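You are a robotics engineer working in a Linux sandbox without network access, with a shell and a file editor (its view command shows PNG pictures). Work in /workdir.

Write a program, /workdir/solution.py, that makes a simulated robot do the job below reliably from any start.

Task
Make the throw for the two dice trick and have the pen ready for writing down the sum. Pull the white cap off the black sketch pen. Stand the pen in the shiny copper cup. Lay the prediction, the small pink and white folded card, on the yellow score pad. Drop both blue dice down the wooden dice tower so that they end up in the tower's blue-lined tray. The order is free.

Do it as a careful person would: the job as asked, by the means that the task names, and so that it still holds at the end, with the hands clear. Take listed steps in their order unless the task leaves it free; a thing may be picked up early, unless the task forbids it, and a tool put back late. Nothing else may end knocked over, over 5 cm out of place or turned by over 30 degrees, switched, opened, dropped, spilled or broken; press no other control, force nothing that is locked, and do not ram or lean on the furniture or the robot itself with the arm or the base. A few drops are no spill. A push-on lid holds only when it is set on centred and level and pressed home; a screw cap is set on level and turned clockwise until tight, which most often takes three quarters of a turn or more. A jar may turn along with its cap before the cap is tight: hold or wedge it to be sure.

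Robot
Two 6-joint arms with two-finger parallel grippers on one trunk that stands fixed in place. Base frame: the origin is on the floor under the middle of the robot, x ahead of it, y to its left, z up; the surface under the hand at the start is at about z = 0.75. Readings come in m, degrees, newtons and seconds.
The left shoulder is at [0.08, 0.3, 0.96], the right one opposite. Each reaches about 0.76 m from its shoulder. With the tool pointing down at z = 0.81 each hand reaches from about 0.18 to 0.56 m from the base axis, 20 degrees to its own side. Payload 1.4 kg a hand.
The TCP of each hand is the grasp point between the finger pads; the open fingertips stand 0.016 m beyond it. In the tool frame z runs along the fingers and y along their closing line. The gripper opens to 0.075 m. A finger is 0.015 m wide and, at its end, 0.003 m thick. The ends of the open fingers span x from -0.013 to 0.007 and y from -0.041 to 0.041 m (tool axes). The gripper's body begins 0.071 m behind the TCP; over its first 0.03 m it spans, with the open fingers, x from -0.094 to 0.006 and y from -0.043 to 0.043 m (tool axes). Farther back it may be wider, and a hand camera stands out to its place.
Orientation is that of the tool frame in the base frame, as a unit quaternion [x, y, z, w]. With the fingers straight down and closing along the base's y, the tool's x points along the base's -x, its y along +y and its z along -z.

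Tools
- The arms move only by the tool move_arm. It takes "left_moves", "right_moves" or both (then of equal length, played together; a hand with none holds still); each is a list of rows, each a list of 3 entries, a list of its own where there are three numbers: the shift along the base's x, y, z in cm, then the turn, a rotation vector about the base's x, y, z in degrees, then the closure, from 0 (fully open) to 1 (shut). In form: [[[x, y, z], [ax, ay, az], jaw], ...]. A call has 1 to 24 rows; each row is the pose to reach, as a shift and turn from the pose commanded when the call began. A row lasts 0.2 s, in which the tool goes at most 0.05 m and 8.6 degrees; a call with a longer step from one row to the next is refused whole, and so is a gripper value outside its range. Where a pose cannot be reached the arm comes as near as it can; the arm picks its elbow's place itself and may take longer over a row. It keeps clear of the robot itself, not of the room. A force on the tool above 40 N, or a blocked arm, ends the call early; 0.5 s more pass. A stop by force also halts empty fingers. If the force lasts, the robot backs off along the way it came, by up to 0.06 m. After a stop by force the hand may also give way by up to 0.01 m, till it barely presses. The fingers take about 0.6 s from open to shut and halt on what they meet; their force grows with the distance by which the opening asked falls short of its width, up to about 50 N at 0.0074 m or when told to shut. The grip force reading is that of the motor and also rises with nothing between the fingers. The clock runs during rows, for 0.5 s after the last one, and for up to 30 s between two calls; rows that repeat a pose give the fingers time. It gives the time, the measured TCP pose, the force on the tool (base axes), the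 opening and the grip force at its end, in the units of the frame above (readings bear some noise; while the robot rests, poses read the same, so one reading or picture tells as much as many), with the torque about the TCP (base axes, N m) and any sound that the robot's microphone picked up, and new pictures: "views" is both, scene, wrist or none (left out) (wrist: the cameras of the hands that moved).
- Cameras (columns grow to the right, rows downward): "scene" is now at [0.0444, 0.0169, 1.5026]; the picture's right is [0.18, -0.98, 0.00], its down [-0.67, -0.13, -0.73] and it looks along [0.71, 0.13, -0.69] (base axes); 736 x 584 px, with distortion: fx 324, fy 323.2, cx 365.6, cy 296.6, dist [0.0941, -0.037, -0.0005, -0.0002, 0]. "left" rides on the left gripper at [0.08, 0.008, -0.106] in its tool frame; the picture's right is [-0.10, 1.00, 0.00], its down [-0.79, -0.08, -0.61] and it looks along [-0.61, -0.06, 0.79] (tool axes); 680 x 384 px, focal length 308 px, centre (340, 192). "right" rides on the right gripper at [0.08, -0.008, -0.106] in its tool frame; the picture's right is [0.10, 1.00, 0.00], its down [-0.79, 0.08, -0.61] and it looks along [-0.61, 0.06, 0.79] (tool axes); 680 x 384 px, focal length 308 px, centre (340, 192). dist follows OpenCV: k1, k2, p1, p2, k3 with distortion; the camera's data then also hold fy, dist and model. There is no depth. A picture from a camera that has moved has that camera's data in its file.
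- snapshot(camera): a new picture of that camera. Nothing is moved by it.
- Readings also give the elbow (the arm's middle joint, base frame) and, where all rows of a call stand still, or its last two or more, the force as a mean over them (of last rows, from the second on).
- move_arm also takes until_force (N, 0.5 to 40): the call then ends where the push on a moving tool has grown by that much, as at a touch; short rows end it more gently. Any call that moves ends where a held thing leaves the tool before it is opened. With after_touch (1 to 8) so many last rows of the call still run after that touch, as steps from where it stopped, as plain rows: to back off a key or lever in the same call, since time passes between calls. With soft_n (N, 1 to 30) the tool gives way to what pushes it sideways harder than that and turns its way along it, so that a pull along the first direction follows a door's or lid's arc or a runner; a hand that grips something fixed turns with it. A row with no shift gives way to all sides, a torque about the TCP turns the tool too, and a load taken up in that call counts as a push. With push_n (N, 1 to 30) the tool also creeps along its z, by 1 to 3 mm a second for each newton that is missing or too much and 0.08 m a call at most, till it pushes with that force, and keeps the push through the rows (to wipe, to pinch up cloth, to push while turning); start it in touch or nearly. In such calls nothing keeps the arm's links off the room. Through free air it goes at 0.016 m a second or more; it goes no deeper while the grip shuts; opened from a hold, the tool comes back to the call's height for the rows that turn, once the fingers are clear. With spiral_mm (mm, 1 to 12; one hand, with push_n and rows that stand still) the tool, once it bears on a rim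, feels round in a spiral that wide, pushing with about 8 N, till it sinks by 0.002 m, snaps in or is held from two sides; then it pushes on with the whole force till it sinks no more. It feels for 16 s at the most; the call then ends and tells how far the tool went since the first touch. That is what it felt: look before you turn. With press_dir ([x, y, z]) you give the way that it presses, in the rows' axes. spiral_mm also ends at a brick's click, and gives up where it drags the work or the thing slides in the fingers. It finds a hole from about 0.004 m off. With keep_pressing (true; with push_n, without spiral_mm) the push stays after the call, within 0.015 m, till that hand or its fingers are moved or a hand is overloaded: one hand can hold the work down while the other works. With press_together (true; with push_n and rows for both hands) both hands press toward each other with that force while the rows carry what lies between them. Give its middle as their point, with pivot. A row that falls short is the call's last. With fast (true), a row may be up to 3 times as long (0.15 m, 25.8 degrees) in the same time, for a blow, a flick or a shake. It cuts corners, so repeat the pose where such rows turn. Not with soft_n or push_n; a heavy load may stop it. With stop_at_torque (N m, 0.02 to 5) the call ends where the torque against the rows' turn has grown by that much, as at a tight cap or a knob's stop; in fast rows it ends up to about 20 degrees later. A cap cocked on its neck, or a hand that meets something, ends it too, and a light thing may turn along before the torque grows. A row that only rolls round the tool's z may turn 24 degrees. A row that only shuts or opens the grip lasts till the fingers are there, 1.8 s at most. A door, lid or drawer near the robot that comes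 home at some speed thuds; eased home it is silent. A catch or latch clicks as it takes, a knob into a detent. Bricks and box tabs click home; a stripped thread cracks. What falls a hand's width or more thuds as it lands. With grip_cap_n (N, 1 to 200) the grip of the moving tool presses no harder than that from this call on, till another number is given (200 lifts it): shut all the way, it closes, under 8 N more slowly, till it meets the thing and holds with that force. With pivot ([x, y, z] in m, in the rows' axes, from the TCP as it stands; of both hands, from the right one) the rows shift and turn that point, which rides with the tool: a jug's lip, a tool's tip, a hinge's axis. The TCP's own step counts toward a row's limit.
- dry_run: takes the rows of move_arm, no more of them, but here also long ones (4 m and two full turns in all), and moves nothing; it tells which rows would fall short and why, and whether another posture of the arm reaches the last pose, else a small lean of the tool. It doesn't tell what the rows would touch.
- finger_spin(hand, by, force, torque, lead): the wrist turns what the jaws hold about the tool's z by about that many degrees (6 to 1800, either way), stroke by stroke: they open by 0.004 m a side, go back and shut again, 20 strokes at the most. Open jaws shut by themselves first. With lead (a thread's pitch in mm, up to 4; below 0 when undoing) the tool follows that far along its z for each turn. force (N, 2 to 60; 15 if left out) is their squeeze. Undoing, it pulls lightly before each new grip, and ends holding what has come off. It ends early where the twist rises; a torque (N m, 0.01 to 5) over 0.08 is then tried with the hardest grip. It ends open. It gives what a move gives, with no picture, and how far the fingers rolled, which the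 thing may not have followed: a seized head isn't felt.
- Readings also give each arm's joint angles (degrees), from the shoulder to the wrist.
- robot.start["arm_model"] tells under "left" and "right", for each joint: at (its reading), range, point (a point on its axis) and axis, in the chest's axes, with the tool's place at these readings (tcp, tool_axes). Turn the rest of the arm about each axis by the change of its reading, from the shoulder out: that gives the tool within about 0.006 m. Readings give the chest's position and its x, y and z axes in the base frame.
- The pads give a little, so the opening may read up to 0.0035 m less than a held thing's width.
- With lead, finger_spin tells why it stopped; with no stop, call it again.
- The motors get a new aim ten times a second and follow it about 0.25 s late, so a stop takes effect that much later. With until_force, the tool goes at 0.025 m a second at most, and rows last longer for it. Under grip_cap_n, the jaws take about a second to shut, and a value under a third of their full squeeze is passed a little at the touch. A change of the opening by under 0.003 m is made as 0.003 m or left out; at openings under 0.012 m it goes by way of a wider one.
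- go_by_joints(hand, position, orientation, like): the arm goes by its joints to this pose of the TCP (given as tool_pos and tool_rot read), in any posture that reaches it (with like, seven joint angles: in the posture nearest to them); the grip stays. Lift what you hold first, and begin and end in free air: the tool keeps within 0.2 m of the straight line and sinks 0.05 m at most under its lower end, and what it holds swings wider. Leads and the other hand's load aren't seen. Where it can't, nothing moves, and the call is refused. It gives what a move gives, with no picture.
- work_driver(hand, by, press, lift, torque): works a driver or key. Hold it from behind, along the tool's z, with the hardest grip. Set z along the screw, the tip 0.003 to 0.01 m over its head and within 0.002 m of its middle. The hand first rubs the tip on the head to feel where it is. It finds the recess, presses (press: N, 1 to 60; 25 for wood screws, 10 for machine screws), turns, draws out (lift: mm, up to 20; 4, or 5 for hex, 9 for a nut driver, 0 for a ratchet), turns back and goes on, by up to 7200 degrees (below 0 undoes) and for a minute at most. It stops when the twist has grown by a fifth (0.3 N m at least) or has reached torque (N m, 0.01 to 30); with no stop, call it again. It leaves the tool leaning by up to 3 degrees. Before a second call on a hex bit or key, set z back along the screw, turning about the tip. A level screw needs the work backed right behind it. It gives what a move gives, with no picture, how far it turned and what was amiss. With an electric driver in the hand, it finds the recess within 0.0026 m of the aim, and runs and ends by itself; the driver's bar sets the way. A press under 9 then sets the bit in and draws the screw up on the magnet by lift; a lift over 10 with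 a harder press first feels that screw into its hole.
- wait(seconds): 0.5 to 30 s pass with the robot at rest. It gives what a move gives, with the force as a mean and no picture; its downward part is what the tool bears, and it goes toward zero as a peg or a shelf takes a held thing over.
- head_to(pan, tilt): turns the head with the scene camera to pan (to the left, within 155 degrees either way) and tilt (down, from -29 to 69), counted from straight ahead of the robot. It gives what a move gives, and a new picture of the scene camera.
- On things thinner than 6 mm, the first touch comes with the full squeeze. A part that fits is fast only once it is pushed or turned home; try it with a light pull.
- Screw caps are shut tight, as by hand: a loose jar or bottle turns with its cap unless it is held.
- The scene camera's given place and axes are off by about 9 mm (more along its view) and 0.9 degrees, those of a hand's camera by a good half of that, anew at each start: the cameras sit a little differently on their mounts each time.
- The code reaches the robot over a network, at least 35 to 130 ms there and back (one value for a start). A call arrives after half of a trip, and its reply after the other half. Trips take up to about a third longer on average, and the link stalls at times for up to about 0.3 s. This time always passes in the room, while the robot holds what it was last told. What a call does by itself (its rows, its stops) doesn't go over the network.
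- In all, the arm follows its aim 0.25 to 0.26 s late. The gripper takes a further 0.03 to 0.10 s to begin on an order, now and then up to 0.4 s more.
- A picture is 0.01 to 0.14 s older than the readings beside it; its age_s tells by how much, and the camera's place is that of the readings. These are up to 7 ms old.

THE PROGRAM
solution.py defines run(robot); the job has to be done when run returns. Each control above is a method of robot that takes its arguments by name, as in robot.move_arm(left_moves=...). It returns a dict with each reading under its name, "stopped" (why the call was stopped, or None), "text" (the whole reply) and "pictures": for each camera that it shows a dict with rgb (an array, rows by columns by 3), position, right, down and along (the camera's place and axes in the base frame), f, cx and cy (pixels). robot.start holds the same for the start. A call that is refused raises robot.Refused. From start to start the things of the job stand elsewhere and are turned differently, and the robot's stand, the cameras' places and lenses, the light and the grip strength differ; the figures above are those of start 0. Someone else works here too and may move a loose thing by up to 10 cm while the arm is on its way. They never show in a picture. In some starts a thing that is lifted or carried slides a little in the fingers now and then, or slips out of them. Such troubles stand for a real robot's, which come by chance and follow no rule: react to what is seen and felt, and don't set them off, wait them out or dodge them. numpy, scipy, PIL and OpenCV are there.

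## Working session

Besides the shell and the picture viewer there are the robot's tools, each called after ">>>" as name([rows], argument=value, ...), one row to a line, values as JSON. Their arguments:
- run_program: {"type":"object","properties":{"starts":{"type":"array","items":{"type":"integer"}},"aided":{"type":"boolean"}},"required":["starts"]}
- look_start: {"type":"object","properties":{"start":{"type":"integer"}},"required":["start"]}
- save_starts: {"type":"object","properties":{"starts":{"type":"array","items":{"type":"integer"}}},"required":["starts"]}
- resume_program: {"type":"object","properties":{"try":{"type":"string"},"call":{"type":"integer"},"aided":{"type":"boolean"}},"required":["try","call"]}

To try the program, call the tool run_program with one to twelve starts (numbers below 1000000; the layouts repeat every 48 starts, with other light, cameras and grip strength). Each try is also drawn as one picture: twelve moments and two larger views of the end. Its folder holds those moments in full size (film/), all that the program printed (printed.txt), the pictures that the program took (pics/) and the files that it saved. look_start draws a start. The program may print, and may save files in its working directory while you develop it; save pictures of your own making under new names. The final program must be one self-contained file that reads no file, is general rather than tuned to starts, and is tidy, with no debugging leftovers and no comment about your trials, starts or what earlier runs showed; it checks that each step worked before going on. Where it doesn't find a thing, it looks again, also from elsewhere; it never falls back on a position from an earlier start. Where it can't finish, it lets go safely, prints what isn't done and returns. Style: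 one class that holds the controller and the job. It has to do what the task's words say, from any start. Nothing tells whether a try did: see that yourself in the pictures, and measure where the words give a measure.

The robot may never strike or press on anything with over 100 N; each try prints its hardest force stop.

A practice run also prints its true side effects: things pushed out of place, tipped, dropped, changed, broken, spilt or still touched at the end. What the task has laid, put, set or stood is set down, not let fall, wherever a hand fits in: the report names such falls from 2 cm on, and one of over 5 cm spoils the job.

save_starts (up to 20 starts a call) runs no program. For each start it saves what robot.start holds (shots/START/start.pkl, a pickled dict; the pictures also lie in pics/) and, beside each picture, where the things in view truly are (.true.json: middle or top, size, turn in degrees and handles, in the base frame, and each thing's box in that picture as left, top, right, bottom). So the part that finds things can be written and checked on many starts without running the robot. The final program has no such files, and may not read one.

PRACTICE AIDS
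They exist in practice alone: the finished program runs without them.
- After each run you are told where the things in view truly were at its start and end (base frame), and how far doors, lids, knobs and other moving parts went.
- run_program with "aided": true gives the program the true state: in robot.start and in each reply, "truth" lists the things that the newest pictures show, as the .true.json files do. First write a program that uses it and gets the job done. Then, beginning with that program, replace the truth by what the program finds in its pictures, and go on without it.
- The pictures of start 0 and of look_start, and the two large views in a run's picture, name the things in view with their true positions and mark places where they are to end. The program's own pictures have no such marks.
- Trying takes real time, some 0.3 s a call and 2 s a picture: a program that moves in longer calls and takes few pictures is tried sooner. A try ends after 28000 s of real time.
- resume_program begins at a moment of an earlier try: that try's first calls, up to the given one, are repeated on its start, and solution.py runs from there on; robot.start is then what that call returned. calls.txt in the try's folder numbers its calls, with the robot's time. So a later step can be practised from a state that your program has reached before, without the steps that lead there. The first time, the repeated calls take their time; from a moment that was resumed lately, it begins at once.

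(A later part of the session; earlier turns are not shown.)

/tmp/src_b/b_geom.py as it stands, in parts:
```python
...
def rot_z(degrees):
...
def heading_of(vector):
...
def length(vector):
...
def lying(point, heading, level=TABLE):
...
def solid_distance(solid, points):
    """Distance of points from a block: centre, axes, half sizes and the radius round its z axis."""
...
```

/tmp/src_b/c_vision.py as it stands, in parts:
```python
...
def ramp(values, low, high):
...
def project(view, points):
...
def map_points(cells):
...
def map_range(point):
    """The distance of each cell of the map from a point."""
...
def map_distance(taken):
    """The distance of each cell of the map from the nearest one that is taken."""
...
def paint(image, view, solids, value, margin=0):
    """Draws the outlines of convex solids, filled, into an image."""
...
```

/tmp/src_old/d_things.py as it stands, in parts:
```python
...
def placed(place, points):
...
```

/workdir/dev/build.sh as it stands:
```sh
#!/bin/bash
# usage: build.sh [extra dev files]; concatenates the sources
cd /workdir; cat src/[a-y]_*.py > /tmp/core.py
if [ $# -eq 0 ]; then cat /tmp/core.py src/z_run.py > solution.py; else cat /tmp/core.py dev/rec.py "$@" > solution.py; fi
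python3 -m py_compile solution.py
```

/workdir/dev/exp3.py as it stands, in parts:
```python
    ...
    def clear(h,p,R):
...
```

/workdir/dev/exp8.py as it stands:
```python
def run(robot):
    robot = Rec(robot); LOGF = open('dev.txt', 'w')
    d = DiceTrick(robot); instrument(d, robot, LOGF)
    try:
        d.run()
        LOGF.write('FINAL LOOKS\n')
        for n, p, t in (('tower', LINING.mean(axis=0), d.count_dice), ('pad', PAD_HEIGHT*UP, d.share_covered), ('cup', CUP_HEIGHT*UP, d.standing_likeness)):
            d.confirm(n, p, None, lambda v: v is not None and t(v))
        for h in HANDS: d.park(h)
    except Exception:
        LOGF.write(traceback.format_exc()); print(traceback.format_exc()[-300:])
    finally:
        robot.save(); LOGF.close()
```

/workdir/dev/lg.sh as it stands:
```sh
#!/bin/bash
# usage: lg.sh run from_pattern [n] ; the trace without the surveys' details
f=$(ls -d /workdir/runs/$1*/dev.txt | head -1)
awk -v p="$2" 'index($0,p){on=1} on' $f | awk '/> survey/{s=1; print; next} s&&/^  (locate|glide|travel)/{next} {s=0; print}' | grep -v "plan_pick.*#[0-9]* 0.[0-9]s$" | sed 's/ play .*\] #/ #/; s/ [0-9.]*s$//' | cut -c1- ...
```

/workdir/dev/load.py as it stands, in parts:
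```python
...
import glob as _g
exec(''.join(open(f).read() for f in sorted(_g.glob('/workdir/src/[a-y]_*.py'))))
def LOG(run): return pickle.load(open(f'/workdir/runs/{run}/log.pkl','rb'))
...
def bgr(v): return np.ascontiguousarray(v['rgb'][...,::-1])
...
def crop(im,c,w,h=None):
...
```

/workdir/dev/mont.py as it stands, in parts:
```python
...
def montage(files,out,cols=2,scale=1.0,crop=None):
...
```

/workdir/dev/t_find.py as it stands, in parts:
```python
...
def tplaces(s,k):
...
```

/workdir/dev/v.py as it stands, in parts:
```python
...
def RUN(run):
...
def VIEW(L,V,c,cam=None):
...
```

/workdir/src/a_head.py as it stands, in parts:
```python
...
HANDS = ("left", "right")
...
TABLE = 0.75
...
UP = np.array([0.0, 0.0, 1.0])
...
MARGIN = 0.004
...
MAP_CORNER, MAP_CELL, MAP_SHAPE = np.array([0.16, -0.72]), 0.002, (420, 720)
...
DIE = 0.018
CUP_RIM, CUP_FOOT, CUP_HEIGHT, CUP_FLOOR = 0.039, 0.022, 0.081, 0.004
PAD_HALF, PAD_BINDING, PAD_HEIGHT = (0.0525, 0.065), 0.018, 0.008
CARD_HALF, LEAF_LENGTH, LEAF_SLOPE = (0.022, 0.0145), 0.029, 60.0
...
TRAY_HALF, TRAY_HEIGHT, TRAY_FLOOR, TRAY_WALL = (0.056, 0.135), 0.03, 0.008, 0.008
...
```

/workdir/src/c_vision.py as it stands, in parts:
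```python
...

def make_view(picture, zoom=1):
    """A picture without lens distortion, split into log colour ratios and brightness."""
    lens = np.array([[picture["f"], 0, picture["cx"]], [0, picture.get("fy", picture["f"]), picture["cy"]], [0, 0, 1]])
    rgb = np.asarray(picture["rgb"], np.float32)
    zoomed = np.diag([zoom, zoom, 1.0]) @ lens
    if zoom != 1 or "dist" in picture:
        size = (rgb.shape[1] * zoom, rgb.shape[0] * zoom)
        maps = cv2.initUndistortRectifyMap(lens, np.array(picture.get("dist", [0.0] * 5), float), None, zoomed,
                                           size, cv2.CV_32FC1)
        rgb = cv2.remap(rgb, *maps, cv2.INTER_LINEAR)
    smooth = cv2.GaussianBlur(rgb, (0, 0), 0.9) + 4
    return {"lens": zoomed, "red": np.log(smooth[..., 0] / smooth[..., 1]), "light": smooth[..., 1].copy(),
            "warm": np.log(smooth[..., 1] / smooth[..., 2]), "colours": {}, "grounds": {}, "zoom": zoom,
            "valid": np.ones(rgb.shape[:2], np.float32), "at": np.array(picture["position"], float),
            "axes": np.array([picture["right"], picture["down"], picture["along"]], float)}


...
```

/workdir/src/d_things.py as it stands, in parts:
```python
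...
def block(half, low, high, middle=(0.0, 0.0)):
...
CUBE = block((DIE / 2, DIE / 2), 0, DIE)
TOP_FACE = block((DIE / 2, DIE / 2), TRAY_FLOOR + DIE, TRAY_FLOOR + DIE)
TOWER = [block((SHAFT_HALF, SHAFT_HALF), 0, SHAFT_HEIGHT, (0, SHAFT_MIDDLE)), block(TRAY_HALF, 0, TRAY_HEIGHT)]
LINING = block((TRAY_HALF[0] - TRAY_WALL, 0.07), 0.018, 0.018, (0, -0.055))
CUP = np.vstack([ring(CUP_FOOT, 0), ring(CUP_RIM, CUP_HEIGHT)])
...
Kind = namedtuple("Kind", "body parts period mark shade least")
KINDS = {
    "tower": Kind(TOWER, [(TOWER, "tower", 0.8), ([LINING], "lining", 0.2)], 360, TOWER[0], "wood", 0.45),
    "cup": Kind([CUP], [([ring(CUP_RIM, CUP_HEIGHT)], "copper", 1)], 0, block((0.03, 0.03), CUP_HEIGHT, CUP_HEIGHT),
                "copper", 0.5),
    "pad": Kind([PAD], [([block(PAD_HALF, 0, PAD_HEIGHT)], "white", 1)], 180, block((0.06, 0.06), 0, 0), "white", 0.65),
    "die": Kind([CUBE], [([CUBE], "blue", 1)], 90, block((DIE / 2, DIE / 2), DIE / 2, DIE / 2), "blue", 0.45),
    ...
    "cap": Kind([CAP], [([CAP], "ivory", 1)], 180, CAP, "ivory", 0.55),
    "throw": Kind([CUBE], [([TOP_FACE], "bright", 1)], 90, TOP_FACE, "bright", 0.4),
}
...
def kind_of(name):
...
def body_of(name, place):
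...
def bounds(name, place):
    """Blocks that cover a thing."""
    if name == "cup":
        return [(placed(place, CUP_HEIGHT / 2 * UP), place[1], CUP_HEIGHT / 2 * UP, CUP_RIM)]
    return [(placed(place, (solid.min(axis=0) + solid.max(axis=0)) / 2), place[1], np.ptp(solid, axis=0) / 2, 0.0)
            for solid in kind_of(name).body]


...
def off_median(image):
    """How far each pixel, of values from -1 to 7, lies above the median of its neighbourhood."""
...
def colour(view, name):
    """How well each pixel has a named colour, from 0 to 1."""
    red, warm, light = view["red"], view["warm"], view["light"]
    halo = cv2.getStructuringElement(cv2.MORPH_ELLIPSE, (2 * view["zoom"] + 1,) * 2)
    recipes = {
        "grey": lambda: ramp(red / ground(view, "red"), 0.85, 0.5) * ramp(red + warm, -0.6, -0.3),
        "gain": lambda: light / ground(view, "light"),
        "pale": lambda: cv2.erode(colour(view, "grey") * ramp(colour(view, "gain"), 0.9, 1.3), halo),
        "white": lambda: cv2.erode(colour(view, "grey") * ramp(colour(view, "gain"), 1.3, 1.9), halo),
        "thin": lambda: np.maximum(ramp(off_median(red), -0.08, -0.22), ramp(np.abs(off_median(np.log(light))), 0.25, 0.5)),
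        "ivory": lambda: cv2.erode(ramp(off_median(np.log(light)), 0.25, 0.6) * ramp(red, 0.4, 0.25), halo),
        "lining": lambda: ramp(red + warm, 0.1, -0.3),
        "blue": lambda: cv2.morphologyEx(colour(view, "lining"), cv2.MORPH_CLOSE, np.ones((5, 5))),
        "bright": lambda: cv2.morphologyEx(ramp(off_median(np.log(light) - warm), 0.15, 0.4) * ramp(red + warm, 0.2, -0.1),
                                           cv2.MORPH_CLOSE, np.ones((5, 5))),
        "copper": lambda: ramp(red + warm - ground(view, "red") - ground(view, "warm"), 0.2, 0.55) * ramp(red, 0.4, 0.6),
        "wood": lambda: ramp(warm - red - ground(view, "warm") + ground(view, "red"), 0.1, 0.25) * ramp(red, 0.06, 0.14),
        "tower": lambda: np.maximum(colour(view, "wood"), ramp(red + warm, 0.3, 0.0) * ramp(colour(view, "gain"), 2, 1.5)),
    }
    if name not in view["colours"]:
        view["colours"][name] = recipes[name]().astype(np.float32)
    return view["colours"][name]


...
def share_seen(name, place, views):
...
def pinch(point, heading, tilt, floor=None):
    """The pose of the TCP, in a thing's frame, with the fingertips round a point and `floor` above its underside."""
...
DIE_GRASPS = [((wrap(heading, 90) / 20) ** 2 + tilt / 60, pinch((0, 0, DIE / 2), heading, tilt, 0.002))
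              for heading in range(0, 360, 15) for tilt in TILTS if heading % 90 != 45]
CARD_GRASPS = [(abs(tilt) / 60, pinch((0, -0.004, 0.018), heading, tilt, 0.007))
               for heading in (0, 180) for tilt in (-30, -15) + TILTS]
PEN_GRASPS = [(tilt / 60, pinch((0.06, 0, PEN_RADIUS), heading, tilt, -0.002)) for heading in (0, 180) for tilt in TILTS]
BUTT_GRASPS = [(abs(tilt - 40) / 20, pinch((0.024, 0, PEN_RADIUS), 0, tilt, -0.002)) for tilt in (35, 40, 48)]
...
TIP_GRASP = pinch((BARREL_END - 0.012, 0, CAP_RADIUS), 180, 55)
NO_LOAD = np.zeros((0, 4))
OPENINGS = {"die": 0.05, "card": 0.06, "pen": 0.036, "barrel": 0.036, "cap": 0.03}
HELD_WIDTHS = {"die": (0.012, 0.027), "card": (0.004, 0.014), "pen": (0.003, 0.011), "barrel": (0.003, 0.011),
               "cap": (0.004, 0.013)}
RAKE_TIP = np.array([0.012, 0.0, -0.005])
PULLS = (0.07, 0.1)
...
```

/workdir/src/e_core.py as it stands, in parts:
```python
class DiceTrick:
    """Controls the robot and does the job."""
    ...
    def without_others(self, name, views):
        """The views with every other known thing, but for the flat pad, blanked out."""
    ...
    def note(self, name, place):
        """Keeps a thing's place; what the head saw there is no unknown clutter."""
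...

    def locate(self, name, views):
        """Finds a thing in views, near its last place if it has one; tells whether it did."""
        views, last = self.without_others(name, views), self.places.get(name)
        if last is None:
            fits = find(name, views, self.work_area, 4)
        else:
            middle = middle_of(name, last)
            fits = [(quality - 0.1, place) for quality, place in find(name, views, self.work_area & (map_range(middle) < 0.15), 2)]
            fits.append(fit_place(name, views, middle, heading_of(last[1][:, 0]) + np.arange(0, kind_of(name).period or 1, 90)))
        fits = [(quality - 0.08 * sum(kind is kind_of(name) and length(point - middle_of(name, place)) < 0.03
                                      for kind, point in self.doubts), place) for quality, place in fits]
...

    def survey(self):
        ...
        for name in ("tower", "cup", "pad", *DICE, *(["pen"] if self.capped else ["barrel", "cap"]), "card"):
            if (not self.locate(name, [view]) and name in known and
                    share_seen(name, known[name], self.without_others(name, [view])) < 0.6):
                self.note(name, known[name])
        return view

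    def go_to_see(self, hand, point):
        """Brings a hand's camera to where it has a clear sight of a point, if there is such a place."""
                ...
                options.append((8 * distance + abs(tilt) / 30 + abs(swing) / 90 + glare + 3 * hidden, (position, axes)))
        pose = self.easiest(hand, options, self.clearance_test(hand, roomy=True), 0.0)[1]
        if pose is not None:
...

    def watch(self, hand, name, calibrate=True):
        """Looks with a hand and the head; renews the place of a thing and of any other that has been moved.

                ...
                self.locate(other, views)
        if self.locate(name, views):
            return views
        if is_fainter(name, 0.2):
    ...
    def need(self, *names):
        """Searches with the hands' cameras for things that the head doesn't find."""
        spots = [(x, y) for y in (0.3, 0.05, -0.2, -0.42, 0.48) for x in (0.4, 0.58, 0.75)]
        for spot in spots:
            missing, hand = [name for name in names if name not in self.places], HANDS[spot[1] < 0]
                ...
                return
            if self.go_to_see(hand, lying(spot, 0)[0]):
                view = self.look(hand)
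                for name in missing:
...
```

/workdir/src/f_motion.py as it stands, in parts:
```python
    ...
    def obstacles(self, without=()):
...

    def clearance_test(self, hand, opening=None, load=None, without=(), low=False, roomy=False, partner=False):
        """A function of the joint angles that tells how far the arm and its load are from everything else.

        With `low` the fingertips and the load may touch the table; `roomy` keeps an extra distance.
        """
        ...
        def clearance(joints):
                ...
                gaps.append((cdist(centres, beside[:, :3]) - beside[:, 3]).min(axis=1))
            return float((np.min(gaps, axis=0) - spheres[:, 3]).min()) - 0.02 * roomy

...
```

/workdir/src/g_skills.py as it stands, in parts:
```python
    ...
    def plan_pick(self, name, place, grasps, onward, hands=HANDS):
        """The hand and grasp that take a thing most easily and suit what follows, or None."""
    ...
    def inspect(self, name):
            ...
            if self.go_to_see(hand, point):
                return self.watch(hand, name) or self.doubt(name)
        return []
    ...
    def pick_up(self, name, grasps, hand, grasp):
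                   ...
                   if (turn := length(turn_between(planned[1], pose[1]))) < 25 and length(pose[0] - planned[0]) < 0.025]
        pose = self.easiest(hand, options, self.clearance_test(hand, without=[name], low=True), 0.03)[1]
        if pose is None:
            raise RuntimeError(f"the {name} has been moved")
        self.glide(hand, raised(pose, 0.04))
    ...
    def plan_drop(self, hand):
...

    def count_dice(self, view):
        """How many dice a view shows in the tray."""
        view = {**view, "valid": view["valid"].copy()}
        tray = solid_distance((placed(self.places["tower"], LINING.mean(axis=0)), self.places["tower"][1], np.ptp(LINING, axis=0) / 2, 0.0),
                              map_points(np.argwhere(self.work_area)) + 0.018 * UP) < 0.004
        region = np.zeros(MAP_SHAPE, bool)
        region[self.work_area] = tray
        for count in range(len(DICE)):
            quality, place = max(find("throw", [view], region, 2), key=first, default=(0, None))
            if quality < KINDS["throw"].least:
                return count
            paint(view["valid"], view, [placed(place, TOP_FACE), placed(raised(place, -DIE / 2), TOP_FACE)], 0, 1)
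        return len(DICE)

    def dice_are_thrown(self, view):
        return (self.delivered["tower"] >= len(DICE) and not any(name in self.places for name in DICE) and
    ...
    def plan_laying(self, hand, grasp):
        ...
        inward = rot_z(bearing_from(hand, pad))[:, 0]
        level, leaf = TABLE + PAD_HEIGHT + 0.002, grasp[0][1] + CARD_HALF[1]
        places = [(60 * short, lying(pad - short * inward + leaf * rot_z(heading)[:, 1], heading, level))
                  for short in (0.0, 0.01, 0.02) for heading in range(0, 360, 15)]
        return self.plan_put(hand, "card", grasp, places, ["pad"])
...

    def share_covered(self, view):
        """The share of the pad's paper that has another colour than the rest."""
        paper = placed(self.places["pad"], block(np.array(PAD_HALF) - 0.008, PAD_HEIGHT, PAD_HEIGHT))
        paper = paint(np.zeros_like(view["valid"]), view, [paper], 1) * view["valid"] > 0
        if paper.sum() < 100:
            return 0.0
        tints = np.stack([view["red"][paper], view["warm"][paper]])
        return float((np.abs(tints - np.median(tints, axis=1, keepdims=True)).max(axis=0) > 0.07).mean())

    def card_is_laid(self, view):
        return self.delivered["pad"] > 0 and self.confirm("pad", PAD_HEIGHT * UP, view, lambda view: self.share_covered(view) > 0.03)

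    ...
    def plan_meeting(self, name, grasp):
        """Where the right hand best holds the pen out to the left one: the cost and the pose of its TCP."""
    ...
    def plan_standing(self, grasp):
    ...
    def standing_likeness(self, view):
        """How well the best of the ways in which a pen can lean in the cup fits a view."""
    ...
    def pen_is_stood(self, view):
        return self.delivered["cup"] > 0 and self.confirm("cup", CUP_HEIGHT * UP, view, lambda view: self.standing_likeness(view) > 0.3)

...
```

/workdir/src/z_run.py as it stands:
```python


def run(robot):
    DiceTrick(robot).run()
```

```bash
cd /workdir; dev/lg.sh 016_start1 "> pull_cap" 260 | grep -v "hand_view\|grip"; python3 dev/v.py 016_start1 77:-:tower:2 79 79:bright 117; sed -n 1,30p dev/t_find.py
```

```text
  > pull_cap [0.377, 0.1, 0.755] #227
   > take_from_right cap [130, 0, 8]h-180t52 #227
    travel left [407, 49, 843]h-90t53 ->  err [-1.7, 1.8, -1.3] F [1.2, 1.4, 1.7] #229
    glide left [407, 50, 819]h-90t53 ->  err [-1.3, 0.8, 0.4] F [-0.3, 0.2, 2.7] #232
    > close_on left cap [407, 50, 804]h-90t53 #233
     glide left [407, 50, 804]h-90t53 0.25 ->  err [-2.6, 0.6, -1.2] F [-0.8, -0.6, 1.8] #233
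   glide left [407, 120, 803]h-90t53 0.2 ->  err [0.5, -1.1, -0.8] F [0.8, -0.4, -2.0] #235
   > set_down left [1080] #236
    travel left [441, 126, 818]h-40t52 ->  err [-1.4, 0.4, -2.7] F [4.2, -0.5, -1.4] #236
    glide left [441, 126, 783]h-40t52 ->  err [-0.8, -0.1, -0.4] F [-2.6, 0.9, 3.0] #239
    > release left [441, 126, 768]h-40t52 #240
     glide left [441, 126, 768]h-40t52 0.25 ->  err [0.2, -0.3, -0.6] F [-1.3, 0.2, 2.0] #240
     glide left [441, 126, 818]h-40t52 ->  err [-0.6, 0.5, -0.2] F [0.0, 0.3, -3.0] #242
  > take_from_right barrel [97, 0, 8]h-180t55 #243
   travel left [407, 20, 847]h-90t55 ->  err [0.5, 0.6, -0.9] F [-5.6, 3.6, 0.5] #244
   glide left [407, 20, 822]h-90t55 ->  err [-0.8, 0.6, -0.4] F [0.5, -0.2, 2.5] #247
   > close_on left barrel [407, 20, 807]h-90t55 #248
    glide left [407, 20, 807]h-90t55 0.25 ->  err [-0.7, 1.2, -1.2] F [-0.3, 0.1, 1.1] #248
  glide right [408, -129, 853]h-270t35 ->  err [1.5, 0.1, 0.7] F [1.8, 2.2, -1.7] #251
  > bring_to left cup  0.096 #252
   travel left [505, 265, 955]h-260t35 ->  err [-2.4, -1.7, -2.0] F [-0.2, -0.6, 0.4] #255
   locate cup [view256,view257] -> True [511, 269, 750]h0 q=0.78 #257
   glide left [511, 272, 955]h-260t35 ->  err [-0.9, 0.4, -0.2] F [0.1, -0.4, 1.0] #259
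   glide left [511, 272, 871]h-260t35 ->  err [-4.0, -0.9, -3.2] F [-3.6, -1.2, 1.1] #262
   locate cup [view263,view264] -> True [509, 268, 750]h0 q=0.80 #264
  > release left [511, 272, 859]h-260t35 0.096 #265
   glide left [511, 272, 859]h-260t35 0.25 ->  err [-2.5, 0.2, -1.8] F [-0.2, -0.8, 2.2] #265
   glide left [511, 272, 955]h-260t35 ->  err [-1.6, -0.3, -2.1] F [-0.1, -0.3, -2.5] #267
 > survey  #268
 count_dice view269 -> 1  #269
 travel right [477, -357, 940]h-8t30 ->  err [2.3, -0.6, 0.3] F [0.6, 0.1, 0.4] #270
 count_dice view271 -> 1  #271
 share_covered view269 -> 0.225  #271
 standing_likeness view269 -> 0.4770456  #271
FINAL LOOKS
 travel right [477, -357, 940]h-8t30 ->  err [-0.5, -0.4, -1.8] F [-2.0, -0.3, 0.5] #273
 count_dice view274 -> 1  #274
 travel left [498, 77, 892]h-26t30 ->  err [-1.0, 0.7, -0.9] F [1.1, -0.2, 1.3] #276
 share_covered view277 -> 0.2614  #277
 travel left [442, 259, 951]h-5t15 ->  err [-3.2, 0.3, -3.7] F [5.1, -2.5, 0.6] #278
 standing_likeness view279 -> 0.5099413  #279
exec(open('/workdir/dev/load.py').read())
import time
NAMES={'die':'blue die','cup':'conjuring cup','pad':'score pad','card':'folded card','pen':'black sketch pen','tower':'dice tower','cap':'pen cap'}
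def tplaces(s,k):
    out=[]
    for t in truth(s)[NAMES[k]]:
        p=lying(t['centre'],t['yaw'])
        if k=='pen': p=lying(t['centre'],t['yaw']+180);p=(placed(p,np.array([-0.064,0,0])),p[1])
        out.append(p)
    return out
def err(s,k,p):
    t=min(tplaces(s,k),key=lambda t:length(middle_of(k,t)-middle_of(k,p)));e=(middle_of(k,p)-middle_of(k,t))[:2]*1e3
    return f'({e[0]:.0f},{e[1]:.0f},{wrap(heading_of(p[1][:,0])-heading_of(t[1][:,0]),KINDS[k].period or 1):.0f})' if length(e)<40 else f'@{p[0][0]:.2f},{p[0][1]:.2f}'
REG=(np.minimum(map_range(arm_base('left')),map_range(arm_base('right')))<0.8)
def masked(v,places,name,table):
    valid=v['valid']*paint(np.zeros_like(v['valid']),v,[table],1)
    for n,p in places.items():
        if n not in(name,'pad') and name not in('tower',): paint(valid,v,body_of(n,p),0,5)
    return {**v,'valid':valid}
if __name__=='__main__':
  for r in RUNS:
    s,head,vs=DATA(r);table=table_points(head);P={};out=[]
    for n in('tower','cup','pad','a die','b die','pen','card'):
        k=n.split()[-1];t0=time.time();F=sorted(find(n,[masked(head,P,n,table)],REG),key=lambda f:-f[0])
        if F:P[n]=F[0][1]
        out.append(f'{k} '+' '.join(f'{q:.2f}{err(s,k,p)}' for q,p in F[:2])+f' [{time.time()-t0:.1f}]')
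    print(s,' | '.join(out))
```

View /workdir/view/a.png

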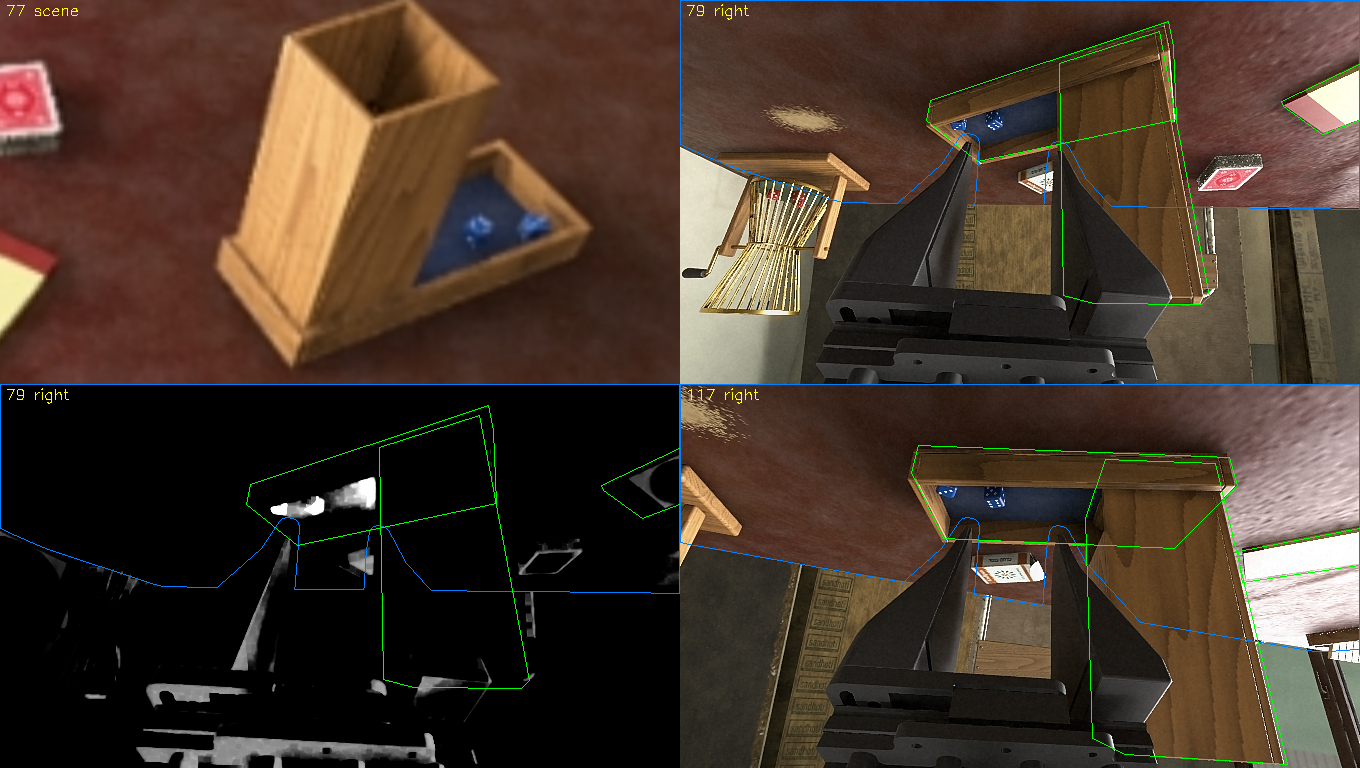

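```bash
cd /workdir; python3 - <<'E'
def sub(f,a,b,n=1):
    s=open(f).read(); assert s.count(a)>=1,(f,a); open(f,'w').write(s.replace(a,b,n))
A,D,E,F,G=['src/'+x for x in 'a_head.py d_things.py e_core.py f_motion.py g_skills.py'.split()]
sub(D,'''        "bright": lambda: cv2.morphologyEx(ramp(off_median(np.log(light) - warm), 0.15, 0.4) * ramp(red + warm, 0.2, -0.1),
                                           cv2.MORPH_CLOSE, np.ones((5, 5))),
''','''        "pips": lambda: ramp(cv2.morphologyEx(np.log(light), cv2.MORPH_TOPHAT, disc(4)), 0.12, 0.3) * colour(view, "blue"),
        "spotted": lambda: cv2.erode(cv2.dilate(colour(view, "pips"), disc(6)), disc(3)),
''')
sub(D,"    halo = cv2.getStructuringElement(cv2.MORPH_ELLIPSE, (2 * view[\"zoom\"] + 1,) * 2)\n","    halo = disc(view[\"zoom\"])\n")
sub('src/c_vision.py',"def make_view(",'''def disc(radius):
    return cv2.getStructuringElement(cv2.MORPH_ELLIPSE, (2 * radius + 1,) * 2)


def make_view(''')
sub(D,'''Kind([CUBE], [([TOP_FACE], "bright", 1)], 90, TOP_FACE, "bright", 0.4)''','''Kind([THROW], [([THROW], "spotted", 1)], 90, block((DIE / 2, DIE / 2), DIE, DIE), "spotted", 0.3)''')
sub(D,"TOP_FACE = block((DIE / 2, DIE / 2), TRAY_FLOOR + DIE, TRAY_FLOOR + DIE)\n","THROW = CUBE + TRAY_FLOOR * UP\n")
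s=open(G).read();i=s.index("    def count_dice(");j=s.index("    def dice_are_thrown(")
s=s[:i]+'''    def count_dice(self, view):
        """How many dice a view shows in the tray."""
        tray = paint(np.zeros_like(view["valid"]), view, [placed(self.places["tower"], LINING)], 1, 6)
        view = {**view, "valid": view["valid"] * tray * (colour(view, "blue") > 0.5)}
        for count in range(len(DICE)):
            quality, place = max(find("throw", [view], self.work_area, 2), key=first, default=(0, None))
            if quality < KINDS["throw"].least:
                return count
            paint(view["valid"], view, body_of("throw", place), 0, 3)
        return len(DICE)

'''+s[j:]
open(G,'w').write(s)
E
cat > dev/t_count.py <<'E'
exec(open('/workdir/dev/v.py').read().split("if __name__")[0])
_f=find;Q=[]
def find(*a):
    r=_f(*a);Q.append(max([round(float(q),2) for q,_ in r],default=0));return r
DICE=(1,2,3);ims=[]
for arg in sys.argv[1:]:
    run,cs=arg.split(':');L,V=RUN(run)
    class R: start=L[0][2]
    d=DiceTrick(R); d.work_area=map_range(np.array([.35,0]))<.57
    for c in map(int,cs.split(',')):
        w=VIEW(L,V,c); d.places=dict(w['places'] if 'tower' in w['places'] else V[-1]['places']);Q.clear()
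        print(run,c,w['cam'],d.count_dice(w),Q)
        ctr=project(w,placed(d.places['tower'],LINING.mean(axis=0)))
        ims+= [crop(bgr(w),ctr,220,160),crop(cv2.cvtColor((colour(w,'spotted')*255).astype(np.uint8),8),ctr,220,160)]
montage(ims,'view/a.png',6)
E
grep count_dice runs/016_start4/dev.txt | cut -c1-40 | tr '\n' ' '; python3 dev/t_count.py 015:16,45,76 016_start1:16,46,77,79,117,190,207
```

```text
 count_dice view78 -> 2  #78 0.4s  count_dice view84 -> 2  #84 0.3s  count_dice view90 -> 2  #90 0.5s  count_dice view96 -> 2  #96 0.6s  count_dice view106 -> 2  #106 0.6s  count_dice view116 -> 2  #116 0.6s  count_dice view126 -> 2  #126 0.6s  count_dice view132 -> 2  #132 0.6s  count_dice view142 -> 2  #142 0.6s  count_dice view204 -> 2  #204 0.4s  count_dice view206 -> 2  #206 0.5s 015 16 scene 0 [0]
015 45 scene 1 [0.54, 0]
015 76 scene 2 [0.71, 0.54, 0]
016_start1 16 scene 0 [0]
016_start1 46 scene 1 [0.68, 0]
016_start1 77 scene 2 [0.71, 0.54, 0]
016_start1 79 right 2 [0.72, 0.45, 0]
016_start1 117 right 2 [0.89, 0.51, 0]
016_start1 190 right 2 [0.69, 0.48, 0]
016_start1 207 right 2 [0.89, 0.5, 0]
```

View /workdir/view/a.png

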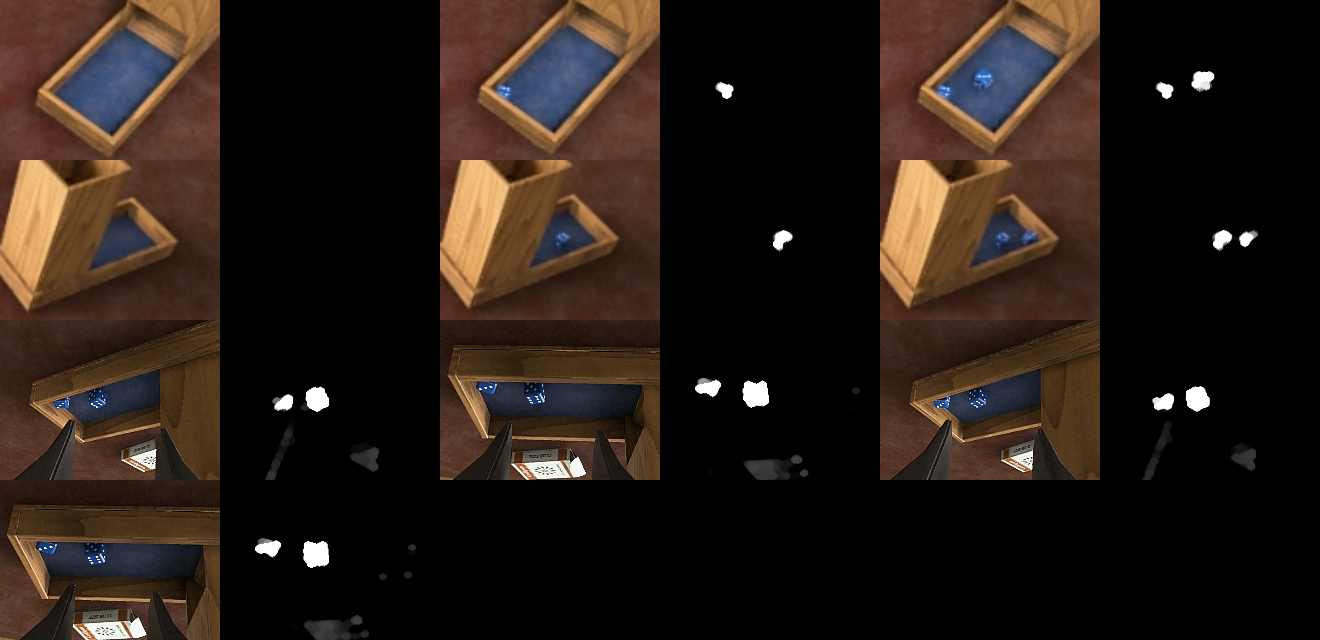

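```bash
cd /workdir; python3 dev/v.py 016_start1 269::pad:3 277 269::cup:3 279 181 263
```

```text
(no output)
```

View /workdir/view/a.png

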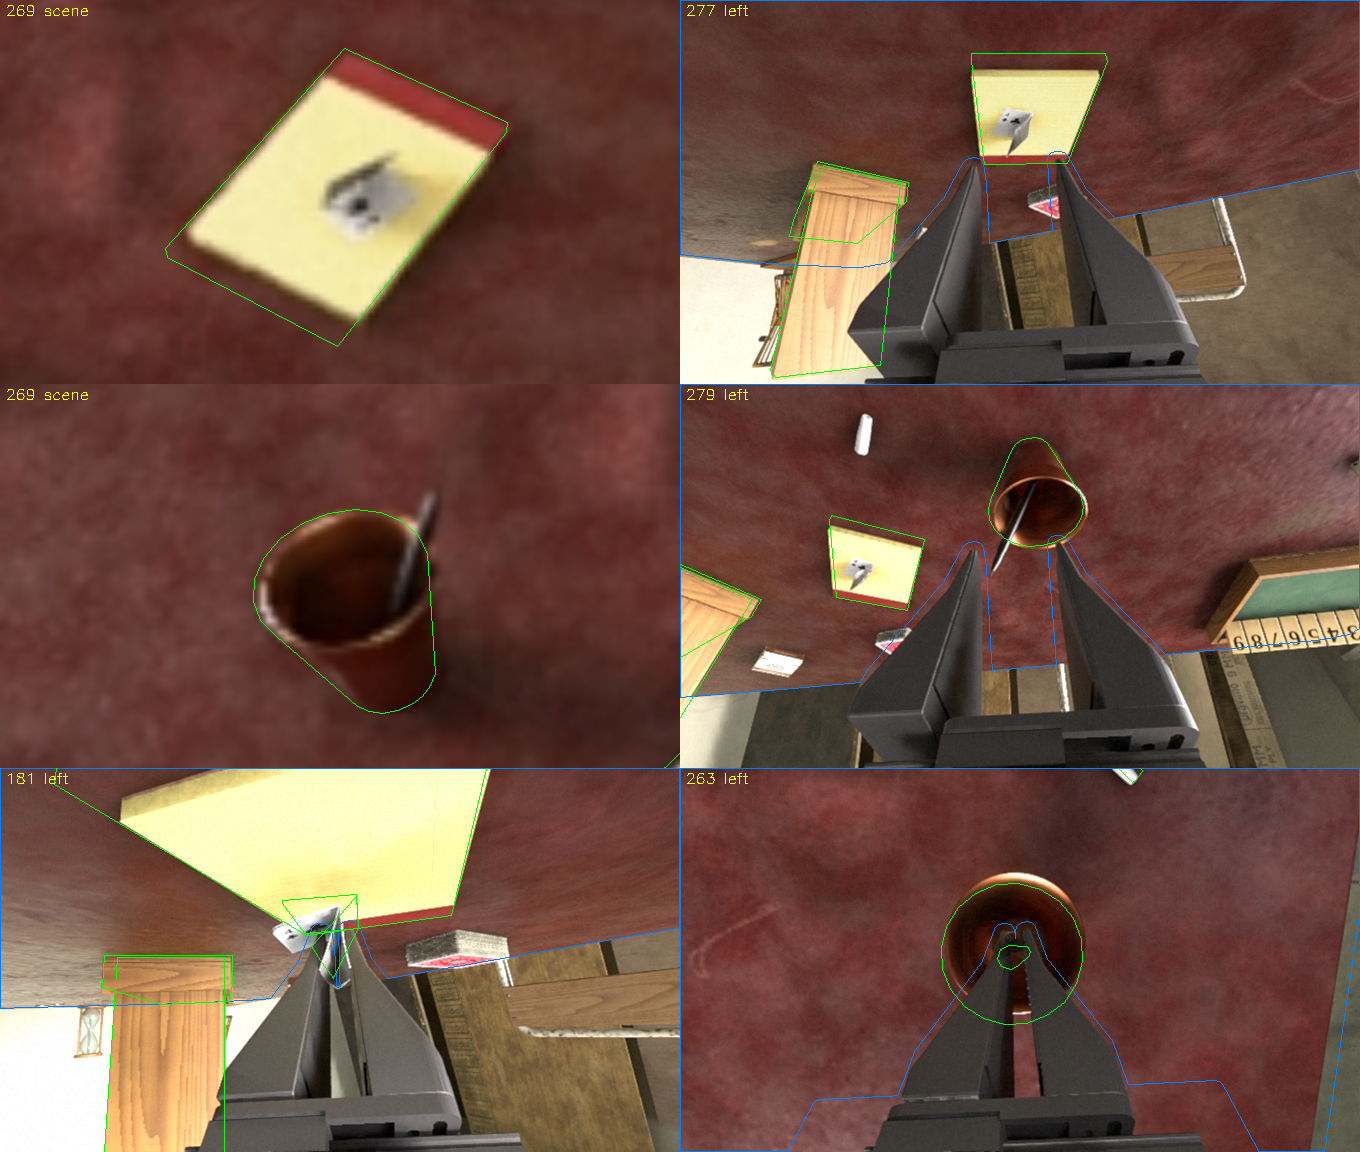

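```bash
cd /workdir; cat > dev/ed.py <<'E'
def sub(f,a,b,n=1):
    s=open(f).read(); assert s.count(a)>=1,(f,a); open(f,'w').write(s.replace(a,b,n))
def swap(f,a,b,new):
    s=open(f).read();i=s.index(a);j=s.index(b,i+1) if b else len(s);open(f,'w').write(s[:i]+new+s[j:])
A,B,C,D,E,F,G=['/workdir/src/'+x for x in 'a_head.py b_geom.py c_vision.py d_things.py e_core.py f_motion.py g_skills.py'.split()]
E
python3 - <<'E'
exec(open('/workdir/dev/ed.py').read())
sub(D,'''        return [(placed(place, CUP_HEIGHT / 2 * UP), place[1], CUP_HEIGHT / 2 * UP, CUP_RIM)]
''','''        return [(placed(place, share * CUP_HEIGHT / 2 * UP), place[1], (share * CUP_HEIGHT / 2) * UP, radius)
                for share, radius in ((0.4, CUP_RIM), (0.7, CUP_RIM), (1, CUP_RIM))]
''')
swap(D,'''        return [(placed(place, share * CUP''','''    return [(placed(place, (solid.min''','''        return [(placed(place, (share - 1 / 6) * CUP_HEIGHT * UP), place[1], CUP_HEIGHT / 6 * UP,
                 CUP_FOOT + share * (CUP_RIM - CUP_FOOT)) for share in (1 / 3, 2 / 3, 1)]
''')
sub(D,'"card": 0.06,','"card": 0.044,')
sub(D,'"spotted", 0.3)','"spotted", 0.2)')
sub(D,"pinch((0, -0.004, 0.018)","pinch((0, -0.005, 0.018)")
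sub(D,"RAKE_TIP =","CARD_SLIDE = 0.005\nRAKE_TIP =")
sub(G,'''        level, leaf = TABLE + PAD_HEIGHT + 0.002, grasp[0][1] + CARD_HALF[1]
        places = [(60 * short, lying(pad - short * inward + leaf * rot_z(heading)[:, 1], heading, level))
''','''        level = TABLE + PAD_HEIGHT + 0.002
        places = [(80 * short, lying(pad - short * inward - CARD_SLIDE * rot_z(heading)[:, 1], heading, level))
''')
swap(G,"    def share_covered","    def card_is_laid",'''    def share_covered(self, view):
        """The share of the pad's middle that is greyer than its yellow paper."""
        middle = placed(self.places["pad"], block(np.array(PAD_HALF) - 0.014, PAD_HEIGHT, PAD_HEIGHT))
        middle = paint(np.zeros_like(view["valid"]), view, [middle], 1) * view["valid"] > 0
        if middle.sum() < 100:
            return 0.0
        warm, light = view["warm"][middle], view["light"][middle]
        tint, gain = warm - np.median(warm), light / np.median(light)
        return float(((tint < -0.08) | ((gain < 0.85) & (tint < 0.04))).mean())

''')
sub(G,"self.share_covered(view) > 0.03","self.share_covered(view) > 0.05")
sub(G,"self.standing_likeness(view) > 0.3","self.standing_likeness(view) > 0.32")
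sub(F,"low=False, roomy=False, partner=False","low=False, partner=False, spare=0.0")
sub(F,"`roomy` keeps an extra distance.","`spare` is taken off the distance.")
sub(F,"- 0.02 * roomy","- spare")
sub(E,"roomy=True","spare=0.02")
sub(G,"self.clearance_test(hand, without=[name], low=True), 0.03)[1]\n        if pose is None:\n            raise RuntimeError(f\"the {name} has been moved\")","self.clearance_test(hand, without=[name], low=True, spare=-MARGIN), 0.03)[1]\n        if pose is None:\n            raise RuntimeError(f\"the {name} has been moved\")")
# headings
sub(E,'''    def locate(self, name, views):
        """Finds a thing in views, near its last place if it has one; tells whether it did."""''','''    def locate(self, name, views, turns=(0,)):
        """Finds a thing in views, near its last place and `turns` from it if it has one; tells whether it did."""''')
sub(E,"heading_of(last[1][:, 0]) + np.arange(0, kind_of(name).period or 1, 90)))","heading_of(last[1][:, 0]) + np.array(turns)))")
sub(E,'''    def watch(self, hand, name, calibrate=True):''','''    def watch(self, hand, name, calibrate=True, turns=(0,)):''')
sub(E,"        if self.locate(name, views):\n            return views","        if self.locate(name, views, turns):\n            return views")
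sub(G,"return self.watch(hand, name) or","return self.watch(hand, name, turns=range(0, kind_of(name).period, 90)) or")
sub(E,'''            if (not self.locate(name, [view]) and name in known and
                    share_seen(name, known[name], self.without_others(name, [view])) < 0.6):
                self.note(name, known[name])
''','''            if not self.locate(name, [view]) and name in known:
                is_double = name in DICE and any(length(known[name][0] - place[0]) < 0.03 for place in self.places.values())
                if not is_double and share_seen(name, known[name], self.without_others(name, [view])) < 0.6:
                    self.note(name, known[name])
''')
swap(E,'''        spots = [(x, y) for y''','''        for spot in spots:''','''        spots = [np.array([x, y, TABLE]) for y in (0.36, 0.1, -0.16, -0.42) for x in ((0.42, 0.66) if y in (0.36, -0.16) else (0.68, 0.42))]
        spots = [point for kind, point in self.doubts[-1:]] + spots
''')
sub(E,"self.go_to_see(hand, lying(spot, 0)[0]):\n                view","self.go_to_see(hand, spot):\n                view")
E
cat > dev/t_plan.py <<'E'
exec(open('/workdir/dev/t_find.py').read().split("if __name__")[0])
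L=LOG('016_start1')
class R: start=L[0][2]
def world(s):
    d=DiceTrick(R);d.reading=[r for n,k,r in L if n=='head_to'][0];d.clutter=np.zeros(MAP_SHAPE,bool)
    for k in('tower','cup','pad','pen','card'): d.places[k]=tplaces(s,k)[0]
    for n,p in zip(DICE,tplaces(s,'die')): d.places[n]=p
    return d
def room(d):
    taken=np.zeros(MAP_SHAPE,bool);P=map_points(np.argwhere(~taken))+0.001*UP
    for so in d.obstacles(): taken|=(solid_distance(so,P)<0.002).reshape(MAP_SHAPE)
    taken|=((P[:,0]<.27)|(P[:,0]>.85)|(abs(P[:,1])>.5)).reshape(MAP_SHAPE);d.room=map_distance(taken)
def show(p): return '-' if p is None else f"{p[0][0]}{np.degrees(np.arccos(-p[1][1][2,2])):.0f}"
def plans(d,names):
    o={};drops={h:d.plan_drop(h) for h in HANDS}
    for n in names:
        P=d.places[n]
        if n in DICE: G=DIE_GRASPS;p=d.plan_pick(n,P,G,lambda h,_:drops[h])
        elif n=='card': G=CARD_GRASPS;p=d.plan_pick(n,P,G,d.plan_laying)
        else: G=PEN_GRASPS;p=d.plan_pick(n,P,BUTT_GRASPS,lambda *_:(0,None),['right'])
        o[n]=show(p) if p else 'shift' if d.plan_pick(n,P,G,lambda *_:(0,None)) else 'NONE'
    return o
if __name__=='__main__':
  for s in range(20):
    d=world(s);room(d);o=plans(d,DICE);[d.places.pop(n) for n in DICE];o.update(plans(d,['card']));d.places.pop('card');o.update(plans(d,['pen']));d.places.pop('pen')
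    print(s,*o.values(),'meet %.1f'%d.plan_meeting('pen',BUTT_GRASPS[1][1])[0],'stand %.1f'%d.plan_standing(TIP_GRASP)[0],'cup',d.places['cup'][0][:2],'pad',d.places['pad'][0][:2])
E
time python3 dev/t_plan.py
```

```text
0 r42 NONE shift r40 meet 1.4 stand 1.6 cup [0.396 0.354] pad [0.733 0.208]
1 r15 r52 l42 r40 meet 2.3 stand 1.8 cup [0.523 0.268] pad [0.648 0.022]
2 r15 r42 l0 r40 meet 2.4 stand 1.6 cup [0.347 0.203] pad [0.587 0.186]
3 r15 r42 shift r40 meet 2.9 stand 1.6 cup [0.444 0.274] pad [0.664 0.194]
4 r15 r30 l30 r40 meet 1.4 stand 1.6 cup [0.365 0.37 ] pad [0.63 0.17]
5 r15 r42 l30 r40 meet 2.9 stand 1.6 cup [0.389 0.186] pad [0.635 0.203]
6 r15 r30 l30 r40 meet 3.0 stand 1.6 cup [0.372 0.309] pad [0.616 0.179]
7 r15 l42 l30 r40 meet 1.7 stand 1.6 cup [0.326 0.344] pad [0.617 0.191]
8 r15 r30 l42 r40 meet 2.4 stand 1.6 cup [0.367 0.293] pad [0.644 0.109]
9 r42 r30 l42 r40 meet 1.4 stand 1.6 cup [0.301 0.359] pad [0.654 0.107]
10 r15 r52 l30 r40 meet 2.1 stand 1.6 cup [0.304 0.322] pad [0.538 0.067]
11 r15 r30 l42 r40 meet 3.3 stand 1.6 cup [0.41 0.1 ] pad [0.651 0.063]
12 r15 r42 l15 r40 meet 1.4 stand 1.6 cup [0.309 0.246] pad [0.549 0.103]
13 r30 NONE l42 r40 meet 2.6 stand 1.6 cup [0.359 0.101] pad [0.659 0.034]
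14 r42 r30 l30 r40 meet 1.4 stand 1.6 cup [0.397 0.401] pad [0.602 0.087]
15 l15 r30 l15 r40 meet 1.4 stand 1.6 cup [0.306 0.332] pad [0.56 0.19]
16 r42 r52 shift r40 meet 1.4 stand 2.1 cup [0.537 0.302] pad [0.674 0.137]
17 r15 r42 l30 r40 meet 1.7 stand 1.6 cup [0.325 0.256] pad [0.627 0.242]
18 r42 NONE shift r40 meet 2.4 stand 1.6 cup [0.415 0.241] pad [0.609 0.18 ]
19 r30 r30 l0 r40 meet 1.7 stand 1.6 cup [0.344 0.302] pad [0.549 0.27 ]
real	0m24.331s
user	0m32.876s
sys	0m1.365s
```

```bash
cd /workdir; dev/build.sh dev/exp8.py
```

```text
(no output)
```

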